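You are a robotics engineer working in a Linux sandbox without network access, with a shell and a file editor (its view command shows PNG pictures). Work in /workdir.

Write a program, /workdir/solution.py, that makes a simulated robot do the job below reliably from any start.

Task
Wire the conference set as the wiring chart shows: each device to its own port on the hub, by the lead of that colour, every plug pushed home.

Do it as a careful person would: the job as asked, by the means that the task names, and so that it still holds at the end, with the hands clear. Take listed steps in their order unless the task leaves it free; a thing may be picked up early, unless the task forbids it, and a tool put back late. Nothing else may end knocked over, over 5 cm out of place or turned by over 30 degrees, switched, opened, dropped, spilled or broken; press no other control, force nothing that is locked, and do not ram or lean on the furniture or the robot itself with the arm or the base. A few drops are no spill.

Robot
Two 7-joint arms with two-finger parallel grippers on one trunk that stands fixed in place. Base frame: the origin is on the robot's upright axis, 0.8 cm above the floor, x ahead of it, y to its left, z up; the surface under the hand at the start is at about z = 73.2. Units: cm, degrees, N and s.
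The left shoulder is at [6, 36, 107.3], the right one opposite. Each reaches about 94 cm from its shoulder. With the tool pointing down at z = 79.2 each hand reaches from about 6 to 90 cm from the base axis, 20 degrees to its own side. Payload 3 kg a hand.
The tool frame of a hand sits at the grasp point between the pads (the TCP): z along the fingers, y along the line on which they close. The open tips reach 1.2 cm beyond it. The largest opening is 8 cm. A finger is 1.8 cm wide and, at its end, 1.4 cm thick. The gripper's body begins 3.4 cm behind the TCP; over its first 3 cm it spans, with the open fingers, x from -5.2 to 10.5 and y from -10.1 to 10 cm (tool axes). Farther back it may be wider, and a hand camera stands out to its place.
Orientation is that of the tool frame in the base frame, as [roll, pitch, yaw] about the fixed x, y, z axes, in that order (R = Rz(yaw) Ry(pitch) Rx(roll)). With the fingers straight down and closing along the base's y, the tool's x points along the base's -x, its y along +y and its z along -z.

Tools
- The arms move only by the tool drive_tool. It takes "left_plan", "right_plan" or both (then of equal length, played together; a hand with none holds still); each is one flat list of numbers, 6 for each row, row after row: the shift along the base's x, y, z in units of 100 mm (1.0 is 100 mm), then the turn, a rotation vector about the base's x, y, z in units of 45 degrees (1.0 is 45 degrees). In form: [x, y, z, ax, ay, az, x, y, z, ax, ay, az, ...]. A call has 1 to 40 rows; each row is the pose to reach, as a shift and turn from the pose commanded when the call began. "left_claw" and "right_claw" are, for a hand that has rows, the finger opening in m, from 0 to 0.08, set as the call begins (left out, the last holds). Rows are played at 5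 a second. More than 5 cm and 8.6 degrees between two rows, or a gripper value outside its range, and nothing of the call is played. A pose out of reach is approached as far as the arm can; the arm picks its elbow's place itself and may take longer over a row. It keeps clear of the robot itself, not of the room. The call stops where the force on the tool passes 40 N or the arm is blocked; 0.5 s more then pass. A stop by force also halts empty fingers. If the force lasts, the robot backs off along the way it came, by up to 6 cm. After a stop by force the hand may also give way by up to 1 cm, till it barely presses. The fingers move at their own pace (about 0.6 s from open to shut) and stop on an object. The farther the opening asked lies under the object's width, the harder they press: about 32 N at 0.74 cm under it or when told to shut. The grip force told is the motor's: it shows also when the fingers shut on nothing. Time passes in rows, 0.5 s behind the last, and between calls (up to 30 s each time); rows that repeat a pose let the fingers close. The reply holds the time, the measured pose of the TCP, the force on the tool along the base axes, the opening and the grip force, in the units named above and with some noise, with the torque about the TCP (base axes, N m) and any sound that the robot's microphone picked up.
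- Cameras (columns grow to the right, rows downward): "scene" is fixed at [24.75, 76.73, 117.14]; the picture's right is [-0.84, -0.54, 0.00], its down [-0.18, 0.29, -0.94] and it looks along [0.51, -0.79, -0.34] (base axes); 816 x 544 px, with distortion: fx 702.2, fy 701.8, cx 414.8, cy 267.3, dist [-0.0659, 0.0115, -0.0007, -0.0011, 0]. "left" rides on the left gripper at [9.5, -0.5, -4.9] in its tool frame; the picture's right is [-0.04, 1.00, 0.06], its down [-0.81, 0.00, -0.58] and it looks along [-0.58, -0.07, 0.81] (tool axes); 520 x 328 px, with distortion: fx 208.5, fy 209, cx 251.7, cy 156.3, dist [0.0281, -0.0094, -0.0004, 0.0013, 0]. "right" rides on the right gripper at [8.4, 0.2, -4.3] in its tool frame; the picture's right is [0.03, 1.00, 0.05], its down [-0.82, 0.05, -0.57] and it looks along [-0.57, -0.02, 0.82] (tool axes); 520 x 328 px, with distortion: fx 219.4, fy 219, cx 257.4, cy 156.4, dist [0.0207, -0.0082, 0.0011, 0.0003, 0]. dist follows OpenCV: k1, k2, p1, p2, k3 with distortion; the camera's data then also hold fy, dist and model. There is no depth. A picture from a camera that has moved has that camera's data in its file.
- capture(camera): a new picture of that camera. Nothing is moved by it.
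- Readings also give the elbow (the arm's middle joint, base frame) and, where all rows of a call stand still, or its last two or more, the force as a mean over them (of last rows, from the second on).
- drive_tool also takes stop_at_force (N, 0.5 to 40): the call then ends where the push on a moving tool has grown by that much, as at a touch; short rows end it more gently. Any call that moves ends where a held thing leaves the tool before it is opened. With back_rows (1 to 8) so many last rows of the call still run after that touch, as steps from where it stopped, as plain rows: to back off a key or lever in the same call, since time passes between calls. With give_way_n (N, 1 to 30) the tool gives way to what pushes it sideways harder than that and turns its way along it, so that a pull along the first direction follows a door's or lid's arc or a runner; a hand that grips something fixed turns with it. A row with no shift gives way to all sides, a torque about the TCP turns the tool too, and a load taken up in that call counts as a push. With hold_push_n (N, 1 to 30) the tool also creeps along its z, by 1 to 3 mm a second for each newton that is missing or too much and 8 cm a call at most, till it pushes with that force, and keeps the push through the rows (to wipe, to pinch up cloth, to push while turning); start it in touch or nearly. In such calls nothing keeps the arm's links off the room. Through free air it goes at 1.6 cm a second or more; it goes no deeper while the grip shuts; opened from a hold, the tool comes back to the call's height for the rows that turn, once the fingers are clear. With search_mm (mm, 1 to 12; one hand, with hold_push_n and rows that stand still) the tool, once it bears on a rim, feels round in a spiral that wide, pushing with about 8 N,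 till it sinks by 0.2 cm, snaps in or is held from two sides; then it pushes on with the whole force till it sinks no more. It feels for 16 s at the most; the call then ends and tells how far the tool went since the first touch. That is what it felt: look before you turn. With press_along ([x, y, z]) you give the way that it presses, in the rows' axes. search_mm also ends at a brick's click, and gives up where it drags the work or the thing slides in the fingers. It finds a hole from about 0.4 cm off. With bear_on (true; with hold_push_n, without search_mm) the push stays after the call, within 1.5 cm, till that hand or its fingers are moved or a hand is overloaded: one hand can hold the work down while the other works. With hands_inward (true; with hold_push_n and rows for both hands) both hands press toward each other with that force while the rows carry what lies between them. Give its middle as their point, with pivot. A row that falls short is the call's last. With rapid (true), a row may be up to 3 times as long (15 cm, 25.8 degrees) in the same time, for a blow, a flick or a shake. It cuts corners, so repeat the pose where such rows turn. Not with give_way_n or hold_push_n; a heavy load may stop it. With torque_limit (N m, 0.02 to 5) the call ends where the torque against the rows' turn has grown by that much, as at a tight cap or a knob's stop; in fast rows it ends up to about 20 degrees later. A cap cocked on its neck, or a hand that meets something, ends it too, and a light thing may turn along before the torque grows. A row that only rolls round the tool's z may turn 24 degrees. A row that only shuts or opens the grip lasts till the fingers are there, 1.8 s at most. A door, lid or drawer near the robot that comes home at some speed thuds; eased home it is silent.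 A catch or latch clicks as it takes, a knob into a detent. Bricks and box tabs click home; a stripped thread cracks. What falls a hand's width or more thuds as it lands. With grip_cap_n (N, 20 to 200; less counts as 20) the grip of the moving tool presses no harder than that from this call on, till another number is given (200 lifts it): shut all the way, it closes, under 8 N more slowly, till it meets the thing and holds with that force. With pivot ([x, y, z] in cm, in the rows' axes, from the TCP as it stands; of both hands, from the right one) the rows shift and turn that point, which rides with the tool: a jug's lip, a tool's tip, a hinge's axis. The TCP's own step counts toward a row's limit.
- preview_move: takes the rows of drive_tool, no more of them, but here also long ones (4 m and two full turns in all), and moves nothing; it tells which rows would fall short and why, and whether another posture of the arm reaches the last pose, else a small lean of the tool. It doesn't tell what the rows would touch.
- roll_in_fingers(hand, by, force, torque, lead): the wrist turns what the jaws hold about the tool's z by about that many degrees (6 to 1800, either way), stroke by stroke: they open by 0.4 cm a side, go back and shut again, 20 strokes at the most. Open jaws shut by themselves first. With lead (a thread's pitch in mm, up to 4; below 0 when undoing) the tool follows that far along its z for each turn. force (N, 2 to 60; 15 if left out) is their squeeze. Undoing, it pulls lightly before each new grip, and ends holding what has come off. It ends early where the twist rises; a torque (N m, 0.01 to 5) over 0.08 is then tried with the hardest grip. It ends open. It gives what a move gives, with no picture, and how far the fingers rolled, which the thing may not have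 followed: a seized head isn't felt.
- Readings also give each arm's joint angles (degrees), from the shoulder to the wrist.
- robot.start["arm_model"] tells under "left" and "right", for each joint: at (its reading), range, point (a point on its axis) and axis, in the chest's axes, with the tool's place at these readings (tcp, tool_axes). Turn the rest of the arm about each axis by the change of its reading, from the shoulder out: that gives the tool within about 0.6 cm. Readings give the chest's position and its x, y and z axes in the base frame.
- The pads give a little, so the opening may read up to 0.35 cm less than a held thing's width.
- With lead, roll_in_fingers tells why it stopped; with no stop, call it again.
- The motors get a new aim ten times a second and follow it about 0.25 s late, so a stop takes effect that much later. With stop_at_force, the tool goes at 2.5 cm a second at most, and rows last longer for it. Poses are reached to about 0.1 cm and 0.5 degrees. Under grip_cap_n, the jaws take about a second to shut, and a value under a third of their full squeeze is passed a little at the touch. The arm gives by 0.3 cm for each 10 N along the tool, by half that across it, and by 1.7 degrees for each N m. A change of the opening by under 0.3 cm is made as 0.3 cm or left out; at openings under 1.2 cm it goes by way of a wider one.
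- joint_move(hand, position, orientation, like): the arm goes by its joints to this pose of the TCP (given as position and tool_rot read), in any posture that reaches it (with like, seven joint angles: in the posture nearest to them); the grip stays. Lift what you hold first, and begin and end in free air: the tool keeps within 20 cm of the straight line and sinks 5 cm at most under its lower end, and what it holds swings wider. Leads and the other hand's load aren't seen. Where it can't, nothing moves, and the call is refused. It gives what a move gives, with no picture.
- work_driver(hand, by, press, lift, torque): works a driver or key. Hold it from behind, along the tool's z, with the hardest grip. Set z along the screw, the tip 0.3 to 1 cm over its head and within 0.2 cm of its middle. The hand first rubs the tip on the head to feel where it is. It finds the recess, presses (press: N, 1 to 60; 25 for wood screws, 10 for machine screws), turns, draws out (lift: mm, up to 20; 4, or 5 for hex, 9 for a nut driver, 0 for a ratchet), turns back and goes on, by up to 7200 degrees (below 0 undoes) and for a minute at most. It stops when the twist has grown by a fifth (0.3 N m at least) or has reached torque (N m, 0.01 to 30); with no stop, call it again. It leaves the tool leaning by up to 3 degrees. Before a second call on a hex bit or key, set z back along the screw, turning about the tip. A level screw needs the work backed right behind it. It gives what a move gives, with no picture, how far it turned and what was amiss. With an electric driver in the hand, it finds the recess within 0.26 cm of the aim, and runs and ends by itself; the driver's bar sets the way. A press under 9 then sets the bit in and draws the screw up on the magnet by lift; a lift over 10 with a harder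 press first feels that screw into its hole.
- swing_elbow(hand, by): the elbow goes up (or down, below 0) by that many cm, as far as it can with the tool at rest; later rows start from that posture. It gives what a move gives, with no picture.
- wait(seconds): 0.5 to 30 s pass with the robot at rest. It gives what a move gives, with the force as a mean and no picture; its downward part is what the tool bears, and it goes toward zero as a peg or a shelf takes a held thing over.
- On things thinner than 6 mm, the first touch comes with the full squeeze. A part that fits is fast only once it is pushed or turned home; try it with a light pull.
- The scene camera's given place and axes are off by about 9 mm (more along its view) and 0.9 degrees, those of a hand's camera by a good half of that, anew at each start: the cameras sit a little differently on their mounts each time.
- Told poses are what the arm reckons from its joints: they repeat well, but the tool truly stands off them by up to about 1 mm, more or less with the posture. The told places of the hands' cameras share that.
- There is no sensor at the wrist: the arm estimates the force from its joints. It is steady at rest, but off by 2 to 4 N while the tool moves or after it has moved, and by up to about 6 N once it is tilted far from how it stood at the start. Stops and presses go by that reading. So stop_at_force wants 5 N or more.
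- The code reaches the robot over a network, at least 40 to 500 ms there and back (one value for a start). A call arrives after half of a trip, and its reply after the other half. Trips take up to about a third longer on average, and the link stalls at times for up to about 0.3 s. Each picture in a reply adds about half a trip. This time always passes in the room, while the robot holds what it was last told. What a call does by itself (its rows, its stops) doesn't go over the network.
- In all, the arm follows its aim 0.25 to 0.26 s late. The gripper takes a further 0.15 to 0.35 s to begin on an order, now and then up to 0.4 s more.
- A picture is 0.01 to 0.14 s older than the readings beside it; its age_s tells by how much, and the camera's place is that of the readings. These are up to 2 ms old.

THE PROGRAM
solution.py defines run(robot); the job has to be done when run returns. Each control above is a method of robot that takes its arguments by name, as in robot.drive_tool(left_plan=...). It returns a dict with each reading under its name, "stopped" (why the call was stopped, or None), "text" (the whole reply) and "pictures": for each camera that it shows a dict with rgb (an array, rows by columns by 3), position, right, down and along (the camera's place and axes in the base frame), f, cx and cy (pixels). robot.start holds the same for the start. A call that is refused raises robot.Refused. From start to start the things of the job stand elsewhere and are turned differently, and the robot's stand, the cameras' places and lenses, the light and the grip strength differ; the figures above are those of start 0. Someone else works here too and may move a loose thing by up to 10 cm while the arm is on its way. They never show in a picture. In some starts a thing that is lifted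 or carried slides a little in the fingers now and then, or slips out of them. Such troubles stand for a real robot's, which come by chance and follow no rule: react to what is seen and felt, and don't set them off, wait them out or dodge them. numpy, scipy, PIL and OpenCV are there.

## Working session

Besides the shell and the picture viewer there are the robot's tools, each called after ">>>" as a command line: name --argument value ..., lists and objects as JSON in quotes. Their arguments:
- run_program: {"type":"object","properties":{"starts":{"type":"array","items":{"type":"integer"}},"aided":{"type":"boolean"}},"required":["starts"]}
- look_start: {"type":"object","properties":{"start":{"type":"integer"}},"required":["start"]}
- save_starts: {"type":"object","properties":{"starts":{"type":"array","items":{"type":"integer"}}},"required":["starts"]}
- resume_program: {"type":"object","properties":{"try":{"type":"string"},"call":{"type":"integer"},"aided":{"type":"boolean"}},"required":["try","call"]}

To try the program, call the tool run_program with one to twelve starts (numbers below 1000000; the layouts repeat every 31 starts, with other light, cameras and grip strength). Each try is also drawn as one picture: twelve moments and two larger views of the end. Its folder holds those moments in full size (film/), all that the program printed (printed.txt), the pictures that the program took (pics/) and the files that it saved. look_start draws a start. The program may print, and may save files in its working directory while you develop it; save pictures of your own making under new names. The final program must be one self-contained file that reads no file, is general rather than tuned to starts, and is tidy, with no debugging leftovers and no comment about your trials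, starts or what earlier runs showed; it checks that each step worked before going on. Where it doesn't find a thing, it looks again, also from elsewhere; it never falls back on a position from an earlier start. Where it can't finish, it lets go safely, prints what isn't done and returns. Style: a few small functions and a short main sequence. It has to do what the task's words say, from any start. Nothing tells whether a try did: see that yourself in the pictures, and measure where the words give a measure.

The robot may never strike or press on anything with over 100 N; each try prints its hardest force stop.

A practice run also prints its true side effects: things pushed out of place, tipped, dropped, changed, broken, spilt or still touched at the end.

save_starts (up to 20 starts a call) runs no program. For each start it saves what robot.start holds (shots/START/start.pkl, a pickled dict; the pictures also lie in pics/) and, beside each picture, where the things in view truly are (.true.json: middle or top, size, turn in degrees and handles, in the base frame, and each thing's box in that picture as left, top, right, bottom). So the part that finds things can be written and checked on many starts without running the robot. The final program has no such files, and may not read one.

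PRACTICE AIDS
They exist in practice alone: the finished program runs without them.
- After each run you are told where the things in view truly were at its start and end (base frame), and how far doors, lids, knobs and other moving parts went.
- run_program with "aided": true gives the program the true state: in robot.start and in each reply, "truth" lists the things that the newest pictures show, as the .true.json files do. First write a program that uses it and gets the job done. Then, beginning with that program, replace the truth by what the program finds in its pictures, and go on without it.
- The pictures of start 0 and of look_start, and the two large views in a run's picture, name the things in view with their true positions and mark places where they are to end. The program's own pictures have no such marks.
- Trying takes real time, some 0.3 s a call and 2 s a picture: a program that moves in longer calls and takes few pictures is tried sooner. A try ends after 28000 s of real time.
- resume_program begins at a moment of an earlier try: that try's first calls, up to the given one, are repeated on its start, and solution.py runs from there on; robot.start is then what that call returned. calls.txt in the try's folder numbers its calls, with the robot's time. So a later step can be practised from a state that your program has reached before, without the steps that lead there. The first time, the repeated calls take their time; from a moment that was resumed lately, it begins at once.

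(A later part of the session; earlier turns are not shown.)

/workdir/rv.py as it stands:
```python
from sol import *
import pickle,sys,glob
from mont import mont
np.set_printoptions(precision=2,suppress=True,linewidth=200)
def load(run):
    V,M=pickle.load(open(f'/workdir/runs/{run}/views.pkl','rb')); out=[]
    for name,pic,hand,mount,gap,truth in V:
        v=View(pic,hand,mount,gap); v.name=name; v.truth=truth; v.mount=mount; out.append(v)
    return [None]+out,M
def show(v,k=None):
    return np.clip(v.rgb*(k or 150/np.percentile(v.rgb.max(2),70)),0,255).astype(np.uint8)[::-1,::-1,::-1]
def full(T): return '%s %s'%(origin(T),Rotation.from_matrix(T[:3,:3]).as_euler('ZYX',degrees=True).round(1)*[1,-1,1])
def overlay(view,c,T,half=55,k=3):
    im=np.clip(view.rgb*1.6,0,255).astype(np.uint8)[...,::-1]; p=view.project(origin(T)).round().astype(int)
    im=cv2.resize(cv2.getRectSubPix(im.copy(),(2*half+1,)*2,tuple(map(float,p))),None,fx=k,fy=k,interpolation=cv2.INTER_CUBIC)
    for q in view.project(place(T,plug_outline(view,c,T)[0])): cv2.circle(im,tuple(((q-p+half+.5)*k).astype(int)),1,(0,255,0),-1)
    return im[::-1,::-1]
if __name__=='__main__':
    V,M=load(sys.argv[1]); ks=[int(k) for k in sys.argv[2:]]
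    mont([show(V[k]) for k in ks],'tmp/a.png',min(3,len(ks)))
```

```bash
cd /workdir && sed -n 820,1300p solution.py
```

```text
        for (colour, name), home in list(rig.plugged.items()):
            if (len(plugs[colour]) > due(colour) or not home) and not is_seated(rig, views, colour, name):
                del rig.plugged[colour, name]
        rig.survey.loose = {colour: plugs[colour][:due(colour)] for colour in LEADS}
        if all(len(plugs[colour]) >= due(colour) for colour in LEADS):
            break
    return rig.survey



# ---------------------------------------------------------------- taking and moving leads

CABLE_GRIP, FIRM_GRIP, HIGH_GRIP = 1.3, 1.45, 1.95  # heights of the TCP over the table
LIFT = 5.0
LANE = 10.5  # from the table's edge: here a low hand can turn without meeting a box

Grip = namedtuple("Grip", "height frame gap plug")


def plug_grip(rig, colour, plug, height=FIRM_GRIP, lean=LEAN):
    frame = pose((*place(plug, (-0.2, 0, 0))[:2], origin(rig.desk)[2] + height), heading(plug), lean)
    return Grip(height, frame, LEADS[colour].width + 1.1, plug)


def body_grips(rig, colour, plug):
    """The grip on the plug's body if there is room for it; a high one if a cable lies alongside."""
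    chart, half = survey(rig), LEADS[colour].width / 2
    others = chart.others(colour, plug)
    own = chart.masks[colour] & ~within(chart.points, plug, (-2, 2), (-half - 0.5, half + 0.5))
    on_top = within(chart.points, plug, (-1.2, 1.2), (0.2 - half, half - 0.2)) & others
    beside = within(chart.points, plug, (-1.2, 1.3), (-half - 2, half + 2)) & (others | own)
    grip = plug_grip(rig, colour, plug, FIRM_GRIP if area(beside) < 0.25 else HIGH_GRIP)
    failures = sum(norm(spot - origin(grip.frame)) < 1 for spot in rig.misgrips)
    return [grip] if area(on_top) < 0.2 and failures < 2 and rig.has_room(grip.frame, grip.gap) else []


def cable_grips(rig, colour, plug):
    """Ways to pinch the plug's cable, the nearest to the plug first."""
    chart = survey(rig)
    cable = chart.points[chart.masks[colour]]
    others = chart.points[chart.others(colour, plug) | within(chart.points, plug, (-1.9, 3), (-1, 1))]
    for spot in rig.misgrips:
        cable = cable[norm(cable - spot, axis=1) > 1.5]
    for port in rig.plugged:
        cable = cable[(norm(cable - origin(rig.seat(*port)), axis=1) > 10) | (colour not in port)]
    for point in sorted(cable[::7], key=lambda point: norm(point - place(plug, (-3, 0, 0)))):
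        piece = cable[norm(cable - point, axis=1) < 1.3]
        _, spread, axes = np.linalg.svd(piece - piece.mean(0), full_matrices=False)
        if len(piece) < 20 or spread[1] > 0.35 * spread[0] or norm(piece.mean(0) - origin(plug)) < 3.8:
            continue
        spot = (*piece.mean(0)[:2], origin(rig.desk)[2] + CABLE_GRIP)
        along = (bearing(axes[0]) + 90) % 180 - 90
        for skew, yaw in itertools.product((0, 15, -15, 30, -30, 45, -45), (along, along + 180)):
            frame, gap = pose(spot, yaw + skew, 8), 1.5 + 2.4 * np.tan(np.radians(abs(skew)))
            crowded = within(others, frame, (-1.1, 1.4), (-gap / 2 - 1.6, gap / 2 + 1.6)).sum() > 3
            if not crowded and abs(heading(frame)) < 125 and rig.has_room(frame, gap):
                yield Grip(CABLE_GRIP, frame, gap, frame @ inv(pose(spot, yaw, 8)) @ plug)


def close_look(rig, hand, colour, grip):
    """The grip, corrected by a look from just above it; the hand leans less at a plug that lies nose down."""
    view = hand.look()
    flat, steep = (fit_plug(view, colour, lying(rig.desk, colour, grip.plug, -dip), ON_TABLE, 0.5) for dip in (8, 30))
    plug, match = steep if steep[1] > flat[1] + 0.15 else flat
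    if match < 0.4:
        raise Setback(f"the {colour} plug is no longer where it was")
    _, pitch, roll = angles(plug)
    pitch = min(-1.5, pitch + 6)  # its shadow makes a plug seem to dip
    lean = min(max(6, angles(grip.frame)[1] + pitch + 1.5), 27 + pitch)
    return plug_grip(rig, colour, lying(rig.desk, colour, plug, pitch, roll), grip.height, lean)


def take(rig, hand, colour, grip):
    """Grip a plug or its cable and lift it; returns the plug's pose in the hand.

    A cable is barely lifted, since a plug that dangles from it turns over.
    """
    rig.survey, lead, on_cable = None, LEADS[colour], grip.height == CABLE_GRIP
    rig.misgrips.append(origin(grip.frame))
    hand.travel(pose(origin(grip.frame) + 6.5 * UP, heading(grip.frame), 8), gap=grip.gap)
    if not on_cable:
        grip = close_look(rig, hand, colour, grip)
    hand.move(raised(grip.frame, 4))
    hand.move(raised(grip.frame, 0.6), pace=0.5, guard=10)
    hand.nudge(-(1.1 if on_cable else 0.6) * UP, 0.1, guard=6)
    hand.set_gap(0)
    hand.taken_at = raised(grip.frame, origin(hand.pose)[2] - origin(grip.frame)[2])
    on_edge = lead.height - 0.2 < hand.gap < min(lead.height + 0.15, lead.width - 0.16)
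    if not on_edge and not -0.3 < hand.gap - (0.45 if on_cable else lead.width) < (0.12 if on_cable else 0.25):
        raise Setback(f"the {colour} lead was not gripped as planned")
    rig.misgrips.clear()
    hand.move(raised(grip.frame, 1.5 if on_cable else LIFT))
    if on_edge and lead.height < lead.width:
        tip_over(rig, hand)
        raise Setback(f"the {colour} plug lay on its edge")
    _, pitch, roll = angles(grip.plug)
    cornerwise = np.clip(14 * (hand.gap - lead.width), 0, 2)
    return inv(hand.taken_at) @ lying(rig.desk, colour, grip.plug, pitch, cornerwise * roll)


def in_lane(rig, frame):
    return rig.from_edge(frame, min(LANE, rig.on_desk(frame)[0]))


def tip_over(rig, hand):
    hand.move(in_lane(rig, hand.pose), raised(in_lane(rig, hand.pose), 0.5) @ pose((0, 0, 0), 0, -LEAN, 48))
    let_go(hand)


def carry(rig, hand, goal):
    """Bring what the hand holds to this pose, by way of the lane if a box is in between."""
    start = in_lane(rig, hand.pose)
    for route in ([goal], [start, goal], [start, in_lane(rig, goal), goal]):
        if all(rig.has_room(frame, 4) for frame in hand.path([hand.pose, *route], 1)):
            break
    hand.move(*route)


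def let_go(hand):
    hand.set_gap(min(8, hand.gap + 1.2))
    hand.taken_at = None
    hand.move(raised(hand.pose, 3))
    hand.move(hand.aloft(hand.pose))


def lay_down(rig, hand, frame):
    carry(rig, hand, raised(frame, np.clip(origin(hand.pose)[2] - origin(frame)[2], 1.5, LIFT)))
    hand.nudge(origin(frame) + 0.25 * UP - origin(hand.pose), 0.4, guard=8)
    let_go(hand)


def clutter(room, spot, margin):
    """How far other leads reach into the margin round a plug that lies at this pose on the desk."""
    footprint = np.r_[corners((-1, 1), steps(-3, 3, 1.5), 0), corners((-4, -2.5, 2.5), 0, 0)]
    return np.maximum(0, 1 - look_up(room, place(spot, footprint)) / margin).sum()


def free_spots(rig, colour, plug):
    """Poses nearby in which the plug would lie clear of the other leads, the best first."""
    chart, local = survey(rig), inv(rig.desk) @ plug
    room, options = distances(chart.others(colour, plug)), []
    ends = [rig.seat(*port) for port in rig.plugged if colour in port]
    ends += [other for other in chart.loose[colour] if other is not plug]
    for point in corners(steps(5.5, 16, 1.5), origin(local)[1] + steps(-15, 15, 1.5), origin(local)[2]):
        way = norm(point - origin(local))
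        stretch = sum(norm(point - rig.on_desk(end)) - (SPAN - 3) for end in ends)
        for turn in (0, 25, -25, 50, -50, 80, -80, 120, -120)[int(way < 2.5):] if stretch < 3 else ():
            spot = pose(point, heading(local) + turn)
            brink = max(0, 8.5 + abs(turn) / 15 - point[0])  # a plug that was turned springs back
            cost = 0.1 * (way + abs(stretch)) + 0.5 * brink + 0.015 * (abs(turn) + max(90, abs(heading(spot))))
            options.append((cost + clutter(room, spot, 2.2), spot))
    return [rig.desk @ spot for _, spot in sorted(options, key=lambda option: option[0])]


def fetch(rig, colour, plug, takers):
    """Move a plug, by its body or else its cable, to where one of these hands can grip it firmly."""
    spots = free_spots(rig, colour, plug)
    grips = itertools.chain(body_grips(rig, colour, plug), cable_grips(rig, colour, plug))
    for grip in itertools.islice((grip for grip in grips if rig.hand_for(grip.frame)), 6):
        for spot in spots:
            release, later = spot @ inv(grip.plug) @ grip.frame, plug_grip(rig, colour, spot).frame
            hand = rig.hand_for(grip.frame, release)
            if (hand and any(taker.spare_reach(later) > 6 for taker in takers)
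                    and rig.has_room(release, 3) and rig.has_room(shift(1.5) @ later, 4)):
                take(rig, hand, colour, grip)
                lay_down(rig, hand, release)
                return
    raise Setback(f"the {colour} lead cannot be taken where it lies")


def haul_in(rig, colour):
    """Lift a cable that hangs over the table's edge and land its plug on the table."""
    edge, side = survey(rig).brink(colour), own_side(colour)
    for grip in cable_grips(rig, colour, rig.desk @ pose(edge[0] - (3, 0, 0), 180)) if len(edge) else ():
        top, release = (rig.desk @ pose((x, BOXES["hub"].ports[colour] + side * y, z), -75 * side, 8)
                        for x, y, z in ((13.5, 8, 21), (12, 3, 2)))
        if hand := rig.hand_for(grip.frame, top, release):
            take(rig, hand, colour, grip)
            hand.move(top, pace=1)
            lay_down(rig, hand, release)
            return
    raise Setback(f"no loose {colour} plug is in sight")


def berths(rig, colour, cost):
    """Poses for a plug with its lead stretched out behind it that beat the present one, the best first."""
    plugs = survey(rig).loose[colour]
    room, options = distances(survey(rig).others(colour, *plugs)), []

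    def total(head, tail):
        slack = max(0, SPAN - 6 - norm(origin(head - tail)))
        return cost(origin(head), origin(tail)) + clutter(room, head, 2.2) + 0.5 * (clutter(room, tail, 4) + slack)

    present = min((total(*ends) for ends in itertools.permutations(inv(rig.desk) @ plugs, 2)), default=np.inf)
    for x, y, yaw in corners(steps(5, 13, 2), steps(-52, 52, 2), np.r_[steps(-110, -70, 10), steps(70, 110, 10)]):
        head = pose((x, y, LEADS[colour].height / 2), yaw)
        tail = head @ pose((-SPAN, 0, 0), 180)
        if 6.9 < origin(tail)[0] < 18 and abs(origin(tail)[1]) < 52:
            options.append((total(head, tail), head))
    return [rig.desk @ head for value, head in sorted(options, key=lambda option: option[0]) if value < present - 1]


def hoist_route(rig, hand, start, release):
    """Up until the lead hangs free, then down on an arc round the place where its far plug lands.

    As far as the wrist allows, the plug is held nose up, so that the cable takes no kink behind it.
    A large turn begins low and keeps well away from the shoulder, which would wind up otherwise.
    """
    def on_arc(angle):
        return pose(origin(release), heading(release)) @ pose(
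            ((SPAN + 2) * (np.cos(angle) - 1), 0, (SPAN + 2) * np.sin(angle)), 0, LEAN)

    def nose_up(frame):
        across = np.sin(np.radians(heading(frame) - bearing(origin(frame) - hand.shoulder)))
        return pitched(frame, 45 * across ** 2 * np.clip((origin(frame) - origin(start))[2] / 28 - 0.2, 0, 1))

    top = raised(on_arc(1.55), 8.5)
    first, last = hand.coordinates(start), hand.coordinates(top)
    x, y, _, yaw, _, _ = (first + last) / 2
    low, halfway = raised(start, 14), pose((x, y, last[2] - 5), yaw, LEAN)
    if abs(turn := last[3] - first[3]) > 60:
        low, halfway = pose(origin(low), first[3] + 0.38 * turn, LEAN), rig.from_edge(halfway, 17)
    way_up = hand.path([raised(start, LIFT), low, halfway, top], 1.7)
    way_down = hand.path([top, *map(on_arc, np.linspace(1.55, 0.14, 7))], 1.2)
    return [nose_up(frame) for frame in (*way_up, *way_down)]


def hoist(rig, colour, cost):
    """Lift a loose lead by one plug and lay it out where the cost is less; False if there is no such place."""
    plugs = survey(rig).loose[colour]
    if not plugs:
        raise Setback(f"no {colour} plug is in sight")
    holds = [(hand, grip) for plug in plugs for grip in body_grips(rig, colour, plug)
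             for hand in rig.hands if hand.spare_reach(grip.frame) > 0]
    if not holds:
        fetch(rig, colour, min(plugs, key=lambda plug: rig.on_desk(plug)[0]), rig.hands)
        return True
    for spot in berths(rig, colour, cost):
        for hand, grip in sorted(holds, key=lambda hold: (hold[1].height, -hold[1].plug[:3, 0] @ spot[:3, 0])):
            release = spot @ inv(grip.plug) @ grip.frame
            in_place = norm(origin(spot - grip.plug)) < 2.5 and abs(heading(inv(spot) @ grip.plug)) < 6
            if in_place or hand.spare_reach(release) < 0.3 or not rig.has_room(release, 3):
                continue
            route = hoist_route(rig, hand, grip.frame, release)
            if all(hand.spare_reach(frame) > 0 for frame in route[::-1]):
                take(rig, hand, colour, grip)
                hand.move(*route, pace=2)
                lay_down(rig, hand, release)
                return True
    return False


# ---------------------------------------------------------------- plugging in

def sight_port(rig, hand, colour, name, lean):
    """Measure the port once more, looking past the side of the fingers."""
    slack = own_side(colour) * (1 if name == "hub" else -1)
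    stations = [rig.seat(colour, name) @ pose((-back, slack * aside, rise), 0, lean)
                for back, aside, rise in ((3, 6.8, 3), (4, 9, 4), (3, -6.5, 3.5))]
    for station in (station for station in stations if rig.has_room(station, 2)):
        carry(rig, hand, station)
        frame, match = refine_box([hand.look()], name, rig.boxes[name], [colour])
        if match > 0.8 and norm(origin(frame) - origin(rig.boxes[name])) < 0.6:
            rig.boxes[name] = frame
            return
    rig.doubted.add(name)
    raise Setback(f"the {name} box is not where it was")


def push_home(hand, home, ahead, tip):
    """Feel for the socket and push until the plug snaps in; `home` is where the TCP will then be."""
    def left_to_go():
        return (home - origin(hand.pose)) @ ahead

    hand.snapped = False
    hand.press(ahead, 18, left_to_go() + 1.5)
    if not hand.snapped and left_to_go() > tip - 0.3:
        hand.drive(np.zeros((5, 6)), hold_push_n=22, search_mm=4, press_along=ahead.tolist())
    if left_to_go() < tip - 0.3:
        hand.press(ahead, 31, left_to_go() + 1.5)
    hand.unload(ahead)
    return hand.snapped


def free_jam(hand, home, ahead, width):
    """Grip a plug that sticks in its socket anew, raise its sagging end and push again.

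    One of the pushes is on its back, where the fingers cannot slide.
    """
    for back, gap, rise in ((0.9, 0, 0.15), (0.8, 0, 0.45), (3.9, 0.7, 0), (0.7, 0, 0.6)):
        hand.set_gap(width + 0.8)
        hand.nudge(home - back * ahead - 0.15 * UP - origin(hand.pose), 0.4, guard=10)
        hand.set_gap(gap)
        hand.nudge(rise * UP, 0.1, guard=10)
        hand.press(ahead, 31, min(back + 0.3, 2.5))
        hand.unload(ahead)
        if gap:
            hand.nudge(-0.4 * ahead, 0.3)
        if hand.snapped:
            break
    return hand.snapped


def withdraw(hand, ahead, tip, force):
    """Take the plug back from its port; False if it sticks against this force."""
    if hand.nudge(-(tip + 0.7) * ahead, 0.15, guard=force) or hand.nudge(-0.7 * UP, 0.1, guard=6):
        return False
    hand.move(raised(hand.pose, 2.5) @ shift(-1.5))
    return True


def plug_in(rig, hand, colour, name, plug):
    lead, spare = LEADS[colour], hand.spare_reach(rig.seat(colour, name) @ pose((0, 0, 1), 0, LEAN))
    lean = LEAN + np.clip(4 * (2 - spare), 0, 10)
    held = take(rig, hand, colour, plug_grip(rig, colour, plug, FIRM_GRIP + (lean - LEAN) / 100, lean))
    sight_port(rig, hand, colour, name, lean + 2)
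    seat = rig.seat(colour, name)
    home, ahead = origin(seat @ inv(held)), seat[:3, 0]
    hand.move(raised(seat @ shift(-3) @ inv(held), 2), seat @ shift(-lead.tip - 1.2) @ inv(held))
    hand.move(seat @ shift(-lead.tip - 0.3) @ inv(held), pace=0.3)
    if not push_home(hand, home, ahead, lead.tip):
        if withdraw(hand, ahead, lead.tip, 10):
            rig.doubted.add(name)
            raise Setback(f"the {colour} plug missed its socket in the {name} box")
        rig.plugged[colour, name] = False
        if not free_jam(hand, home, ahead, lead.width) and withdraw(hand, ahead, lead.tip, 30):
            del rig.plugged[colour, name]
            raise Setback(f"the {colour} plug jammed in the {name} box")
    rig.plugged[colour, name] = hand.snapped
    let_go(hand)

# ---------------------------------------------------------------- the job

def recover(rig):
    """Put back what a hand still holds, lift the hands, and forget what may have changed."""
    rig.survey = None
    for hand in rig.hands:
        if hand.taken_at is not None:
            if hand.gap > 0.15 and rig.on_desk(hand.pose)[2] > 3.2:
                with suppress(Setback):
                    lay_down(rig, hand, hand.taken_at)
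            with suppress(Setback):
                let_go(hand)


def rescue(rig):
    """Bring back a loose lead that hangs over the table's edge, before it slides off; tells whether there was one."""
    chart = survey(rig)
    for colour in LEADS:
        if len(chart.loose[colour]) < rig.free_plugs(colour) == 2 and len(chart.brink(colour)):
            if not chart.loose[colour] or not hoist(rig, colour, lambda head, tail: 0.25 * abs(head[0] + tail[0] - 22)):
                haul_in(rig, colour)
            return True
    return False


def repeat(rig, step, *details, tries=6):
    """Call a step until it reports that its work is done; tells whether it came to that."""
    for _ in range(tries):
        try:
            while rig.doubted:
                back_box(rig, rig.doubted.pop())
            if step(rig, *details):
                return True
        except Setback as setback:
            print(f"setback: {setback}")
            rig.patience -= 1
            if not rig.patience:
                raise
            recover(rig)
    return False


def outward(colour, y):
    """How far this place on the desk is from the lead's port on the hub, toward its device."""
    return own_side(colour) * (y - BOXES["hub"].ports[colour])


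def clear_side(rig, colour):
    """Take other loose leads off this lead's side of the table, sparing those that are wired soon."""
    def cost(head, tail):
        return look_up(nuisance, np.linspace(head, tail, 35)).sum() + 0.01 * abs(head[1])

    if rescue(rig):
        return False
    chart, side = survey(rig), outward(colour, GRID[..., 1]) > -6
    waiting = [other for other in LEADS if other != colour and rig.free_plugs(other) == 2]
    for other in waiting:
        nuisance = 0.6 * side
        for weight, third in zip((1, 0.1), [third for third in waiting if third != other]):
            nuisance += weight * np.maximum(0, 1 - distances(chart.masks[third]) / 6)
        if area(chart.masks[other] & side) > 0.35 * area(chart.masks[other]) and hoist(rig, other, cost):
            return False
    return True


def port_hands(rig, colour, name):
    """The hands that reach this port, the better one first."""
    home = rig.seat(colour, name) @ pose((0, 0, 1), 0, LEAN + 2)
    hands = sorted(rig.hands, key=lambda hand: -hand.spare_reach(home))
    return hands if hands[1].spare_reach(home) > 1.5 else hands[:1]


def serving_hand(rig, colour, name, plug):
    """A hand that can take this plug firmly and bring it to the port, if any can."""
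    firm = [grip for grip in body_grips(rig, colour, plug) if grip.height == FIRM_GRIP]
    hands = [hand for grip in firm for hand in port_hands(rig, colour, name) if hand.spare_reach(grip.frame) > 0]
    return hands[0] if hands else None


def free_ends(rig, colour):
    """The lead's loose plugs, the one that is nearer to its port on the hub first."""
    return sorted(survey(rig).loose[colour], key=lambda plug: abs(outward(colour, rig.on_desk(plug)[1])))


def lay_out(rig, colour):
    """Stretch a loose lead out in front of its two ports, with both plugs free to be taken."""
    def cost(head, tail):
        aside = outward(colour, (head[1] + tail[1]) / 2) - SPAN / 2
        return 0.25 * (abs(head[0] - 7) + abs(tail[0] - 9) + abs(aside)) + 1.5 * max(0, tail[0] - 12)

    if rescue(rig):
        return False
    ends = free_ends(rig, colour)
    if sum(grip.height == FIRM_GRIP for plug in ends for grip in body_grips(rig, colour, plug)) == 2:
        x, y, _ = rig.on_desk(ends[1])
        if 3.5 < x < 13 and 25 < outward(colour, y) < 48 and norm(origin(ends[1] - ends[0])) > SPAN - 8:
            return True
    return not hoist(rig, colour, cost)


def connect(rig, colour, name):
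    """Plug one end of a lead in, or else lay it where a hand that serves the port can take it."""
    if (colour, name) in rig.plugged:
        return True
    if not free_ends(rig, colour):
        haul_in(rig, colour)
        return False
    plug = free_ends(rig, colour)[0 if name == "hub" else -1]
    if hand := serving_hand(rig, colour, name, plug):
        plug_in(rig, hand, colour, name, plug)
        return True
    fetch(rig, colour, plug, port_hands(rig, colour, name))
    return False


def wire(rig, colour):
    if rig.free_plugs(colour) == 2:
        repeat(rig, clear_side, colour)
        repeat(rig, lay_out, colour)
    if repeat(rig, connect, colour, "hub"):
        repeat(rig, connect, colour, LEADS[colour].device)


def report(rig):
    for name, box in BOXES.items():
        for colour in box.ports:
            if not rig.plugged.get((colour, name)):
                state = "pushed home in" if (colour, name) in rig.plugged else "plugged into"
                print(f"not done: the {colour} lead is not {state} the {name} box")


def run(robot):
    rig = Rig(robot)
    try:
        locate_everything(rig)
        for name in ("power", "network", "hub", "speaker", "camera"):
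            repeat(rig, back_box, name, tries=3)
        for _ in range(2):
            for colour in LEADS:
                wire(rig, colour)
            survey(rig)
    except Setback as setback:
        print(f"given up: {setback}")
        recover(rig)
    for hand in rig.hands:
        with suppress(Setback):
            hand.rest()
    report(rig)
```

>>> run_program --starts '[136,137,138,139,140,141,142,143,144,145,146,147]'

```text
start 136: the program ran to its end; ended at 1359 s after 736 calls; force stops 1, the hardest at 40 N; side effects: none; picture: runs/041_start136/film.png
truly, at the start (base frame, cm): yellow lead middle [73.7, -14.5, 74.8]; yellow plug middle [69.7, 2.9, 75.2], turned 22.0 degrees; yellow plug middle [82.7, -29.9, 75.2], turned -158.0 degrees; black lead middle [61.5, 35.1, 74.8]; black plug middle [57.7, 52.3, 75.1], turned 6.0 degrees; black plug middle [61.1, 17.5, 75.1], turned -174.0 degrees; red lead middle [68.7, 34.4, 74.8]; red plug middle [66.3, 51.8, 75.1], turned 3.0 degrees; red plug middle [68.4, 16.9, 75.1], turned -177.0 degrees; blue lead middle [65.2, -10.7, 74.8]; blue plug middle [59.4, 5.9, 75.1], turned 12.0 degrees; blue plug middle [66.9, -28.2, 75.1], turned -168.0 degrees; network box middle [77.1, 36.2, 77.6], turned -80.0 degrees; power unit middle [74.8, 48.3, 77.6], turned -81.0 degrees; conference hub middle [80.6, 16.3, 77.8], turned -86.0 degrees
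truly, at the end (base frame, cm): yellow lead middle [64.6, 25.0, 75.8]; yellow plug middle [73.7, 18.4, 77.9], turned -84.0 degrees; yellow plug middle [72.3, 35.9, 77.8], turned -86.0 degrees; black lead middle [64.3, 35.3, 76.2]; black plug middle [71.2, 48.1, 77.9], turned -85.0 degrees; black plug middle [73.0, 23.8, 77.9], turned -86.0 degrees; red lead middle [67.8, -5.9, 76.5]; red plug middle [74.2, 7.6, 77.9], turned -85.0 degrees; red plug middle [76.2, -18.3, 77.9], turned -86.0 degrees; blue lead middle [65.4, 3.3, 76.0]; blue plug middle [73.8, 13.1, 77.9], turned -86.0 degrees; blue plug middle [75.3, -4.9, 77.8], turned -85.0 degrees; power unit middle [78.2, 48.6, 77.6], turned -86.0 degrees; network box middle [79.2, 36.4, 77.6], turned -86.0 degrees; camera stand middle [83.4, -17.8, 81.7], turned -86.0 degrees

start 137: the program ran to its end; ended at 1448 s after 780 calls; force stops 1, the hardest at 40 N; side effects: none; picture: runs/041_start137/film.png
truly, at the start (base frame, cm): yellow lead middle [75.6, -16.5, 73.9]; yellow plug middle [70.9, 0.9, 74.3], turned 3.0 degrees; yellow plug middle [76.8, -34.2, 74.3], turned -171.0 degrees; black lead middle [57.3, 31.1, 74.0]; black plug middle [48.7, 46.5, 74.2], turned 22.0 degrees; black plug middle [61.5, 14.1, 74.2], turned -160.0 degrees; red lead middle [62.3, 24.9, 74.0]; red plug middle [51.7, 39.1, 74.3], turned 28.0 degrees; red plug middle [69.3, 8.8, 74.2], turned -150.0 degrees; blue lead middle [67.0, -16.2, 73.9]; blue plug middle [59.6, -0.3, 74.2], turned 18.0 degrees; blue plug middle [70.3, -33.5, 74.2], turned -162.0 degrees; network box middle [73.5, 32.6, 76.7], turned -78.0 degrees
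truly, at the end (base frame, cm): yellow lead middle [62.5, 21.7, 75.0]; yellow plug middle [73.0, 14.9, 77.0], turned -78.0 degrees; yellow plug middle [69.3, 31.7, 77.0], turned -78.0 degrees; black lead middle [62.2, 32.8, 75.7]; black plug middle [65.7, 47.9, 77.0], turned 102.0 degrees; black plug middle [71.5, 20.2, 77.0], turned 99.0 degrees; red lead middle [70.2, -9.8, 75.7]; red plug middle [80.4, -20.6, 77.0], turned 102.0 degrees; red plug middle [75.0, 4.2, 77.1], turned 104.0 degrees; blue lead middle [66.8, -1.1, 75.1]; blue plug middle [73.9, 9.6, 77.0], turned -78.0 degrees; blue plug middle [77.6, -7.8, 77.0], turned -78.0 degrees; power unit middle [72.6, 49.4, 76.7], turned -78.0 degrees; network box middle [76.1, 33.1, 76.7], turned -78.0 degrees
setback: the left hand fell short

start 138: the program ran to its end; ended at 1347 s after 718 calls; force stops 1, the hardest at 40 N; side effects: none; picture: runs/041_start138/film.png
truly, at the start (base frame, cm): yellow lead middle [67.9, -32.6, 73.5]; yellow plug middle [69.9, -14.9, 73.9], turned -13.0 degrees; yellow plug middle [61.8, -49.2, 73.9], turned 167.0 degrees; black lead middle [65.8, 15.5, 73.5]; black plug middle [66.8, 33.1, 73.8], turned -10.0 degrees; black plug middle [60.8, -1.3, 73.8], turned 170.0 degrees; red lead middle [75.2, 17.1, 73.5]; red plug middle [78.5, 34.4, 73.8], turned -18.0 degrees; red plug middle [68.0, 1.1, 73.8], turned 162.0 degrees; blue lead middle [58.5, -28.6, 73.5]; blue plug middle [61.1, -11.2, 73.8], turned -15.0 degrees; blue plug middle [51.9, -44.8, 73.8], turned 165.0 degrees; speakerphone middle [78.2, -31.2, 76.2], turned -102.0 degrees; camera stand middle [74.1, -46.6, 80.4], turned -111.0 degrees
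truly, at the end (base frame, cm): yellow lead middle [69.5, 2.6, 74.6]; yellow plug middle [76.3, -7.7, 76.6], turned -103.0 degrees; yellow plug middle [79.9, 9.4, 76.6], turned -101.0 degrees; black lead middle [73.6, 12.6, 75.0]; black plug middle [83.0, 24.7, 76.6], turned -102.0 degrees; black plug middle [77.2, -2.4, 76.6], turned -104.0 degrees; red lead middle [64.2, -30.6, 75.4]; red plug middle [73.8, -18.3, 76.6], turned -101.0 degrees; red plug middle [68.0, -45.7, 76.5], turned -102.0 degrees; blue lead middle [64.1, -19.5, 74.7]; blue plug middle [74.9, -13.0, 76.6], turned -102.0 degrees; blue plug middle [71.4, -29.7, 76.6], turned -102.0 degrees; camera stand middle [74.9, -47.2, 80.4], turned -102.0 degrees; speakerphone middle [78.3, -31.2, 76.2], turned -102.0 degrees; desk calendar middle [96.5, -69.7, 79.7], turned -110.0 degrees; power unit middle [89.9, 23.2, 76.3], turned -102.0 degrees

start 139: the program ran to its end; ended at 1267 s after 673 calls; force stops 1, the hardest at 40 N; side effects: none; picture: runs/041_start139/film.png
truly, at the start (base frame, cm): yellow lead middle [72.7, -28.6, 75.2]; yellow plug middle [73.0, -10.7, 75.6], turned -9.0 degrees; yellow plug middle [68.6, -45.8, 75.6], turned 173.0 degrees; black lead middle [66.6, 27.2, 75.2]; black plug middle [63.9, 44.7, 75.6], turned 2.0 degrees; black plug middle [65.1, 9.7, 75.6], turned -178.0 degrees; red lead middle [58.4, 9.1, 75.2]; red plug middle [55.0, 26.4, 75.5], turned 4.0 degrees; red plug middle [57.7, -8.4, 75.5], turned -176.0 degrees; blue lead middle [65.0, -22.9, 75.2]; blue plug middle [65.1, -5.3, 75.5], turned -7.0 degrees; blue plug middle [60.8, -39.9, 75.5], turned 173.0 degrees; speakerphone middle [82.0, -20.4, 78.0], turned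 -89.0 degrees; network box middle [81.9, 19.2, 78.1], turned -79.0 degrees; power unit middle [79.1, 33.2, 78.1], turned -75.0 degrees; camera stand middle [83.3, -36.2, 82.2], turned -109.0 degrees
truly, at the end (base frame, cm): yellow lead middle [67.2, 10.1, 76.5]; yellow plug middle [76.5, 1.8, 78.4], turned -90.0 degrees; yellow plug middle [75.6, 19.1, 78.4], turned -87.0 degrees; black lead middle [68.1, 19.7, 76.6]; black plug middle [74.9, 32.9, 78.3], turned -87.0 degrees; black plug middle [76.0, 7.2, 78.3], turned -89.0 degrees; red lead middle [69.4, -21.6, 76.8]; red plug middle [76.7, -9.1, 78.4], turned -86.0 degrees; red plug middle [77.1, -34.9, 78.3], turned -105.0 degrees; blue lead middle [67.5, -12.6, 76.4]; blue plug middle [76.4, -3.6, 78.3], turned -88.0 degrees; blue plug middle [77.2, -20.7, 78.3], turned -88.0 degrees; power unit middle [82.0, 33.2, 78.1], turned -88.0 degrees; camera stand middle [84.0, -36.6, 82.2], turned -103.0 degrees; network box middle [82.6, 19.4, 78.1], turned -88.0 degrees

start 140: the program ran to its end; ended at 1785 s after 904 calls; force stops 0; side effects: none; picture: runs/041_start140/film.png
truly, at the start (base frame, cm): yellow lead middle [57.5, -16.8, 73.6]; yellow plug middle [57.1, 1.0, 74.0], turned -5.0 degrees; yellow plug middle [53.9, -34.1, 74.0], turned 175.0 degrees; black lead middle [69.0, 26.5, 73.6]; black plug middle [72.9, 43.5, 73.9], turned -16.0 degrees; black plug middle [63.3, 9.9, 73.9], turned 164.0 degrees; red lead middle [68.0, 12.0, 73.9]; red plug middle [72.9, 29.1, 73.9], turned -5.0 degrees; red plug middle [69.8, -5.7, 73.9], turned 175.0 degrees; blue lead middle [65.3, -19.4, 73.6]; blue plug middle [65.0, -1.8, 73.9], turned -6.0 degrees; blue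 plug middle [61.4, -36.5, 73.9], turned 174.0 degrees; network box middle [80.5, 16.2, 76.5], turned -86.0 degrees; power unit middle [81.6, 28.6, 76.5], turned -90.0 degrees; conference hub middle [80.4, -3.7, 76.7], turned -89.0 degrees; camera stand middle [78.9, -38.9, 80.5], turned -100.0 degrees
truly, at the end (base frame, cm): yellow lead middle [65.1, 7.9, 75.0]; yellow plug middle [74.8, 16.2, 76.7], turned -92.0 degrees; yellow plug middle [74.4, -0.8, 76.7], turned -91.0 degrees; black lead middle [67.2, 16.8, 74.7]; black plug middle [74.5, 4.7, 76.7], turned -94.0 degrees; black plug middle [74.9, 28.7, 76.7], turned -91.0 degrees; red lead middle [65.8, -25.0, 75.0]; red plug middle [74.1, -11.6, 76.7], turned -91.0 degrees; red plug middle [73.5, -39.0, 76.7], turned -92.0 degrees; blue lead middle [64.8, -15.0, 74.8]; blue plug middle [74.1, -6.2, 76.7], turned -92.0 degrees; blue plug middle [73.7, -24.2, 76.7], turned -91.0 degrees; camera stand middle [80.6, -39.1, 80.5], turned -91.0 degrees; power unit middle [82.0, 28.6, 76.5], turned -91.0 degrees; speakerphone middle [80.9, -24.4, 76.3], turned -91.0 degrees

start 141: the program ran to its end; ended at 1446 s after 759 calls; force stops 0; side effects: none; picture: runs/041_start141/film.png
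truly, at the start (base frame, cm): yellow lead middle [63.9, 5.7, 73.3]; yellow plug middle [55.4, 21.4, 73.7], turned 22.0 degrees; yellow plug middle [68.5, -11.4, 73.7], turned -158.0 degrees; black lead middle [61.1, 51.0, 73.4]; black plug middle [66.8, 67.9, 73.6], turned -7.0 degrees; black plug middle [62.5, 33.2, 73.7], turned 173.0 degrees; red lead middle [59.5, 39.0, 73.3]; red plug middle [50.9, 54.3, 73.6], turned 23.0 degrees; red plug middle [64.4, 22.2, 73.6], turned -157.0 degrees; blue lead middle [64.4, -4.6, 73.4]; blue plug middle [61.2, 12.7, 73.7], turned 5.0 degrees; blue plug middle [62.9, -22.1, 73.6], turned -177.0 degrees; network box middle [76.4, 40.9, 76.1], turned -86.0 degrees; speakerphone middle [80.2, 1.5, 76.0], turned -88.0 degrees; camera stand middle [80.9, -13.0, 80.2], turned -85.0 degrees; power unit middle [74.4, 59.3, 76.1], turned -89.0 degrees
truly, at the end (base frame, cm): yellow lead middle [62.3, 31.3, 74.6]; yellow plug middle [71.3, 40.5, 76.4], turned -85.0 degrees; yellow plug middle [72.7, 23.9, 76.4], turned -85.0 degrees; black lead middle [63.8, 43.6, 74.8]; black plug middle [69.5, 58.9, 76.4], turned -85.0 degrees; black plug middle [72.0, 29.3, 76.4], turned -88.0 degrees; red lead middle [67.3, -0.9, 74.8]; red plug middle [75.5, -13.4, 76.5], turned -85.0 degrees; red plug middle [73.4, 13.0, 76.4], turned -84.0 degrees; blue lead middle [64.5, 8.9, 74.5]; blue plug middle [72.9, 18.5, 76.4], turned -86.0 degrees; blue plug middle [74.4, 1.0, 76.4], turned -85.0 degrees; power unit middle [76.6, 59.5, 76.1], turned -85.0 degrees; network box middle [78.1, 41.0, 76.1], turned -85.0 degrees

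start 142: the program ran to its end; ended at 1442 s after 767 calls; force stops 1, the hardest at 40 N; side effects: none; picture: runs/041_start142/film.png
truly, at the start (base frame, cm): yellow lead middle [73.9, -6.4, 73.4]; yellow plug middle [67.2, 10.1, 73.8], turned 16.0 degrees; yellow plug middle [76.7, -23.9, 73.8], turned -164.0 degrees; black lead middle [58.5, 28.9, 73.4]; black plug middle [55.8, 46.4, 73.7], turned 2.0 degrees; black plug middle [57.0, 11.4, 73.7], turned -178.0 degrees; red lead middle [62.0, 43.3, 73.4]; red plug middle [56.8, 60.1, 73.7], turned 10.0 degrees; red plug middle [63.1, 25.8, 73.7], turned -170.0 degrees; blue lead middle [67.3, -7.6, 73.4]; blue plug middle [62.5, 9.3, 73.7], turned 9.0 degrees; blue plug middle [67.9, -25.2, 73.7], turned -171.0 degrees; network box middle [72.9, 38.1, 76.2], turned -77.0 degrees; power unit middle [69.1, 49.5, 76.2], turned -79.0 degrees; conference hub middle [75.3, 19.4, 76.4], turned -73.0 degrees
truly, at the end (base frame, cm): yellow lead middle [60.4, 27.3, 74.7]; yellow plug middle [67.9, 37.0, 76.5], turned -77.0 degrees; yellow plug middle [71.4, 21.3, 76.5], turned -78.0 degrees; black lead middle [59.8, 35.7, 74.4]; black plug middle [70.1, 26.6, 76.5], turned -80.0 degrees; black plug middle [65.1, 48.4, 76.5], turned -77.0 degrees; red lead middle [70.2, -4.6, 75.1]; red plug middle [79.9, -16.9, 76.6], turned -78.0 degrees; red plug middle [73.7, 10.7, 76.5], turned -76.0 degrees; blue lead middle [65.9, 4.6, 74.6]; blue plug middle [72.5, 16.0, 76.5], turned -77.0 degrees; blue plug middle [76.7, -2.8, 76.5], turned -78.0 degrees; power unit middle [72.0, 50.0, 76.2], turned -77.0 degrees; network box middle [74.6, 38.5, 76.2], turned -77.0 degrees

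start 143: the program ran to its end; ended at 1715 s after 845 calls; force stops 0; side effects: none; picture: runs/041_start143/film.png
truly, at the start (base frame, cm): yellow lead middle [71.9, -22.3, 73.9]; yellow plug middle [74.2, -4.7, 74.3], turned -10.0 degrees; yellow plug middle [68.1, -39.4, 74.3], turned 170.0 degrees; black lead middle [67.7, 23.8, 73.9]; black plug middle [69.9, 41.3, 74.2], turned -14.0 degrees; black plug middle [61.5, 7.3, 74.2], turned 166.0 degrees; red lead middle [73.9, 17.8, 73.9]; red plug middle [74.1, 35.4, 74.2], turned -7.0 degrees; red plug middle [69.6, 0.8, 74.2], turned 173.0 degrees; blue lead middle [61.9, -24.6, 73.9]; blue plug middle [62.3, -7.0, 74.2], turned -8.0 degrees; blue plug middle [57.4, -41.5, 74.2], turned 172.0 degrees; speakerphone middle [79.4, -22.3, 76.6], turned -109.0 degrees; camera stand middle [77.3, -36.1, 80.8], turned -104.0 degrees; conference hub middle [83.7, -1.7, 77.0], turned -100.0 degrees
truly, at the end (base frame, cm): yellow lead middle [70.2, 11.1, 75.2]; yellow plug middle [77.4, 2.1, 77.0], turned -100.0 degrees; yellow plug middle [80.0, 17.5, 77.0], turned -99.0 degrees; black lead middle [74.5, 23.3, 75.5]; black plug middle [78.1, 7.6, 77.0], turned -103.0 degrees; black plug middle [83.1, 36.8, 77.0], turned -99.0 degrees; red lead middle [66.0, -20.9, 75.5]; red plug middle [70.9, -35.1, 77.0], turned -100.0 degrees; red plug middle [75.5, -8.5, 77.0], turned -98.0 degrees; blue lead middle [66.3, -11.1, 74.9]; blue plug middle [73.3, -21.4, 77.0], turned -101.0 degrees; blue plug middle [76.2, -3.3, 77.0], turned -95.0 degrees; camera stand middle [78.0, -36.3, 80.8], turned -100.0 degrees; speakerphone middle [80.3, -22.6, 76.6], turned -100.0 degrees; power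 unit middle [90.1, 35.7, 76.8], turned -100.0 degrees

start 144: the program ran to its end; ended at 1677 s after 887 calls; force stops 2, the hardest at 40 N; side effects: none; picture: runs/041_start144/film.png
truly, at the start (base frame, cm): yellow lead middle [69.6, -38.3, 75.1]; yellow plug middle [70.3, -20.5, 75.5], turned -7.0 degrees; yellow plug middle [66.3, -55.6, 75.5], turned 173.0 degrees; black lead middle [67.7, 16.0, 75.1]; black plug middle [69.6, 33.5, 75.4], turned -13.0 degrees; black plug middle [61.7, -0.5, 75.4], turned 167.0 degrees; red lead middle [78.5, 10.9, 75.1]; red plug middle [79.8, 28.5, 75.4], turned -11.0 degrees; red plug middle [73.2, -5.8, 75.4], turned 169.0 degrees; blue lead middle [66.4, -24.2, 75.1]; blue plug middle [69.5, -6.8, 75.4], turned -12.0 degrees; blue plug middle [62.2, -41.0, 75.4], turned 168.0 degrees; camera stand middle [76.9, -44.8, 82.0], turned -87.0 degrees; network box middle [87.2, 8.6, 78.0], turned -107.0 degrees; speakerphone middle [81.0, -31.7, 77.8], turned -101.0 degrees; power unit middle [89.5, 22.5, 78.0], turned -85.0 degrees
truly, at the end (base frame, cm): yellow lead middle [71.2, 2.4, 76.3]; yellow plug middle [82.2, 9.4, 78.2], turned -101.0 degrees; yellow plug middle [78.7, -8.0, 78.2], turned -101.0 degrees; black lead middle [75.3, 11.9, 76.6]; black plug middle [84.8, 23.7, 78.2], turned -101.0 degrees; black plug middle [79.6, -2.7, 78.2], turned -102.0 degrees; red lead middle [66.4, -29.6, 76.5]; red plug middle [71.4, -43.4, 78.2], turned -101.0 degrees; red plug middle [76.4, -18.7, 78.2], turned -99.0 degrees; blue lead middle [67.8, -19.9, 76.2]; blue plug middle [74.2, -30.3, 78.2], turned -101.0 degrees; blue plug middle [77.6, -13.3, 78.2], turned -101.0 degrees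; camera stand middle [78.4, -44.7, 82.0], turned -100.0 degrees; speakerphone middle [81.1, -31.7, 77.8], turned -101.0 degrees

start 145: the program ran to its end; ended at 1554 s after 802 calls; force stops 0; side effects: none; picture: runs/041_start145/film.png
truly, at the start (base frame, cm): yellow lead middle [73.4, 7.6, 74.0]; yellow plug middle [68.2, 24.6, 74.4], turned 10.0 degrees; yellow plug middle [74.4, -10.1, 74.4], turned -170.0 degrees; black lead middle [56.6, 44.3, 74.0]; black plug middle [46.3, 58.6, 74.3], turned 29.0 degrees; black plug middle [63.2, 28.0, 74.3], turned -151.0 degrees; red lead middle [64.3, 50.1, 74.0]; red plug middle [58.4, 66.7, 74.3], turned 13.0 degrees; red plug middle [66.1, 32.7, 74.3], turned -167.0 degrees; blue lead middle [69.4, 2.8, 74.0]; blue plug middle [64.9, 19.8, 74.3], turned 8.0 degrees; blue plug middle [69.8, -14.8, 74.3], turned -172.0 degrees; camera stand middle [85.9, -1.6, 80.9], turned -82.0 degrees; speakerphone middle [82.5, 11.4, 76.7], turned -75.0 degrees
truly, at the end (base frame, cm): yellow lead middle [61.5, 39.2, 75.3]; yellow plug middle [68.9, 49.7, 77.1], turned -78.0 degrees; yellow plug middle [72.6, 33.0, 77.1], turned -77.0 degrees; black lead middle [61.1, 48.8, 75.5]; black plug middle [65.7, 62.7, 77.1], turned -77.0 degrees; black plug middle [71.3, 38.3, 77.1], turned -78.0 degrees; red lead middle [70.5, 8.0, 75.5]; red plug middle [80.6, -3.0, 77.2], turned -79.0 degrees; red plug middle [74.9, 22.4, 77.1], turned -76.0 degrees; blue lead middle [66.7, 16.9, 75.2]; blue plug middle [73.6, 27.7, 77.1], turned -78.0 degrees; blue plug middle [77.6, 10.2, 77.1], turned -78.0 degrees; power unit middle [72.7, 64.3, 76.9], turned -77.0 degrees; network box middle [75.6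, 51.1, 76.9], turned -77.0 degrees

start 146: the program ran to its end; ended at 1479 s after 803 calls; force stops 0; side effects: none; picture: runs/041_start146/film.png
truly, at the start (base frame, cm): yellow lead middle [72.6, -14.2, 74.9]; yellow plug middle [69.0, 3.3, 75.3], turned 5.0 degrees; yellow plug middle [72.0, -31.9, 75.3], turned -175.0 degrees; black lead middle [57.2, 20.7, 74.9]; black plug middle [54.0, 38.0, 75.2], turned 4.0 degrees; black plug middle [56.3, 3.2, 75.2], turned -176.0 degrees; red lead middle [68.0, 28.8, 74.9]; red plug middle [64.6, 46.0, 75.2], turned 4.0 degrees; red plug middle [67.2, 11.2, 75.2], turned -176.0 degrees; blue lead middle [66.5, -15.7, 74.9]; blue plug middle [62.3, 1.4, 75.2], turned 7.0 degrees; blue plug middle [66.4, -33.3, 75.2], turned -173.0 degrees; speakerphone middle [85.8, -10.0, 77.6], turned -85.0 degrees; camera stand middle [85.7, -24.8, 81.8], turned -113.0 degrees; network box middle [82.3, 30.3, 77.7], turned -85.0 degrees; power unit middle [79.3, 43.5, 77.7], turned -100.0 degrees
truly, at the end (base frame, cm): yellow lead middle [67.4, 21.2, 76.1]; yellow plug middle [77.1, 11.9, 78.0], turned -87.0 degrees; yellow plug middle [75.4, 29.7, 78.0], turned -85.0 degrees; black lead middle [67.9, 29.4, 76.4]; black plug middle [74.1, 42.8, 78.0], turned -85.0 degrees; black plug middle [76.4, 17.2, 77.9], turned -86.0 degrees; red lead middle [70.5, -10.4, 76.2]; red plug middle [77.7, 1.1, 78.0], turned -85.0 degrees; red plug middle [79.2, -22.4, 77.9], turned -113.0 degrees; blue lead middle [68.8, -2.9, 76.1]; blue plug middle [77.3, 6.5, 78.0], turned -86.0 degrees; blue plug middle [78.8, -10.6, 78.0], turned -85.0 degrees; power unit middle [81.2, 43.5, 77.7], turned -85.0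 degrees; camera stand middle [85.8, -25.1, 81.8], turned -111.0 degrees; network box middle [82.4, 30.3, 77.7], turned -85.0 degrees

start 147: the program ran to its end; ended at 1709 s after 901 calls; force stops 1, the hardest at 40 N; side effects: none; picture: runs/041_start147/film.png
truly, at the start (base frame, cm): yellow lead middle [65.9, -26.3, 74.2]; yellow plug middle [68.8, -8.7, 74.6], turned -16.0 degrees; yellow plug middle [59.1, -42.7, 74.6], turned 164.0 degrees; black lead middle [63.1, 11.9, 74.2]; black plug middle [57.5, 28.6, 74.6], turned 12.0 degrees; black plug middle [64.6, -5.6, 74.6], turned -168.0 degrees; red lead middle [73.9, 19.7, 74.2]; red plug middle [70.5, 36.9, 74.5], turned 6.0 degrees; red plug middle [74.1, 2.1, 74.5], turned -174.0 degrees; blue lead middle [61.4, -15.3, 74.2]; blue plug middle [60.2, 2.2, 74.5], turned -3.0 degrees; blue plug middle [58.5, -32.7, 74.5], turned 177.0 degrees; camera stand middle [84.7, -42.0, 81.2], turned -77.0 degrees; speakerphone middle [85.1, -23.8, 77.0], turned -89.0 degrees; power unit middle [80.8, 29.9, 77.1], turned -84.0 degrees; network box middle [84.2, 16.7, 77.1], turned -89.0 degrees
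truly, at the end (base frame, cm): yellow lead middle [68.3, 7.2, 75.5]; yellow plug middle [77.5, 16.5, 77.4], turned -89.0 degrees; yellow plug middle [77.8, -1.8, 77.4], turned -89.0 degrees; black lead middle [70.0, 16.6, 75.8]; black plug middle [76.9, 29.8, 77.3], turned -89.0 degrees; black plug middle [77.5, 3.7, 77.3], turned -89.0 degrees; red lead middle [72.0, -28.3, 76.3]; red plug middle [78.0, -43.0, 77.4], turned -82.0 degrees; red plug middle [77.9, -12.6, 77.4], turned -88.0 degrees; blue lead middle [69.3, -16.0, 75.3]; blue plug middle [78.1, -23.9, 77.3], turned -89.0 degrees; blue plug middle [77.7, -7.3, 77.3], turned -84.0 degrees; camera stand middle [85.0, -41.8, 81.2], turned -80.0 degrees; power unit middle [84.0, 30.0, 77.1], turned -89.0 degrees
```

```bash
cd /workdir && for d in runs/041_*; do echo "== $d: $(ls $d | tr '\n' ' ')"; cat $d/printed.txt; grep -ci "snap" $d/calls.txt; grep -i -c "thud" $d/calls.txt; done; head -5 runs/041_start136/calls.txt; ls runs/041_start136/film; cat chk.py
```

```text
== runs/041_start136: calls.txt film film.png pics printed.txt solution.py 
0
0
== runs/041_start137: calls.txt film film.png pics printed.txt solution.py 
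setback: the left hand fell short
0
0
== runs/041_start138: calls.txt film film.png pics printed.txt solution.py 
0
0
== runs/041_start139: calls.txt film film.png pics printed.txt solution.py 
0
0
== runs/041_start140: calls.txt film film.png pics printed.txt solution.py 
0
0
== runs/041_start141: calls.txt film film.png pics printed.txt solution.py 
0
0
== runs/041_start142: calls.txt film film.png pics printed.txt solution.py 
0
0
== runs/041_start143: calls.txt film film.png pics printed.txt solution.py 
0
0
== runs/041_start144: calls.txt film film.png pics printed.txt solution.py 
0
0
== runs/041_start145: calls.txt film film.png pics printed.txt solution.py 
0
0
== runs/041_start146: calls.txt film film.png pics printed.txt solution.py 
0
0
== runs/041_start147: calls.txt film film.png pics printed.txt solution.py 
0
0
1 3.7 s drive_tool
2 6.4 s drive_tool
3 7.5 s drive_tool
4 7.7 s capture
5 10.0 s drive_tool
00_0s.png
01_37s.png
02_98s.png
03_141s.png
04_220s.png
05_309s.png
06_484s.png
07_667s.png
08_826s.png
09_971s.png
10_1198s.png
11_1359s.png
from rv import *
for run in sys.argv[1:]:
    run=run.strip('/').split('/')[-1]
    V,M=pickle.load(open(f'runs/{run}/views.pkl','rb')); B={};P={};B0={}
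    for k,v in enumerate(V):
        for t in v[5] or []:
            for n in BOXES:
                if n in t['name'] and 'yaw' in t:
                    B[n]=pose((*t['centre'][:2],t['foot_top_z'][0]),t['yaw']+90)@shift(-5.5); B0.setdefault(n,B[n])
    T=[t for v in V[-4:] for t in v[5] or [] if 'plug' in t['name']]
    out=run[4:]+':'
    for n,b in BOXES.items():
        for c,y in b.ports.items():
            S=B[n]@shift(-1.5,y,3.4)
            E=[inv(S)@pose(t['centre'],t['yaw']+90,t['tilt']-90) for t in T if c in t['name']]
            e=min(E,key=lambda E:norm(origin(E))) if E else None
            out+=' %s%s '%(c[:3],n[0].upper())+('%.2f'%(origin(e)[0]+(1-LEADS[c].tip)/2) if e is not None and norm(origin(e))<2 else 'NONE')
    out+=' | '+' '.join('%.1f/%d'%(norm(origin(B[n]@shift(5.5)-B0[n]@shift(5.5))),heading(inv(B0[n])@B[n])) for n in BOXES)
    print(out)
```

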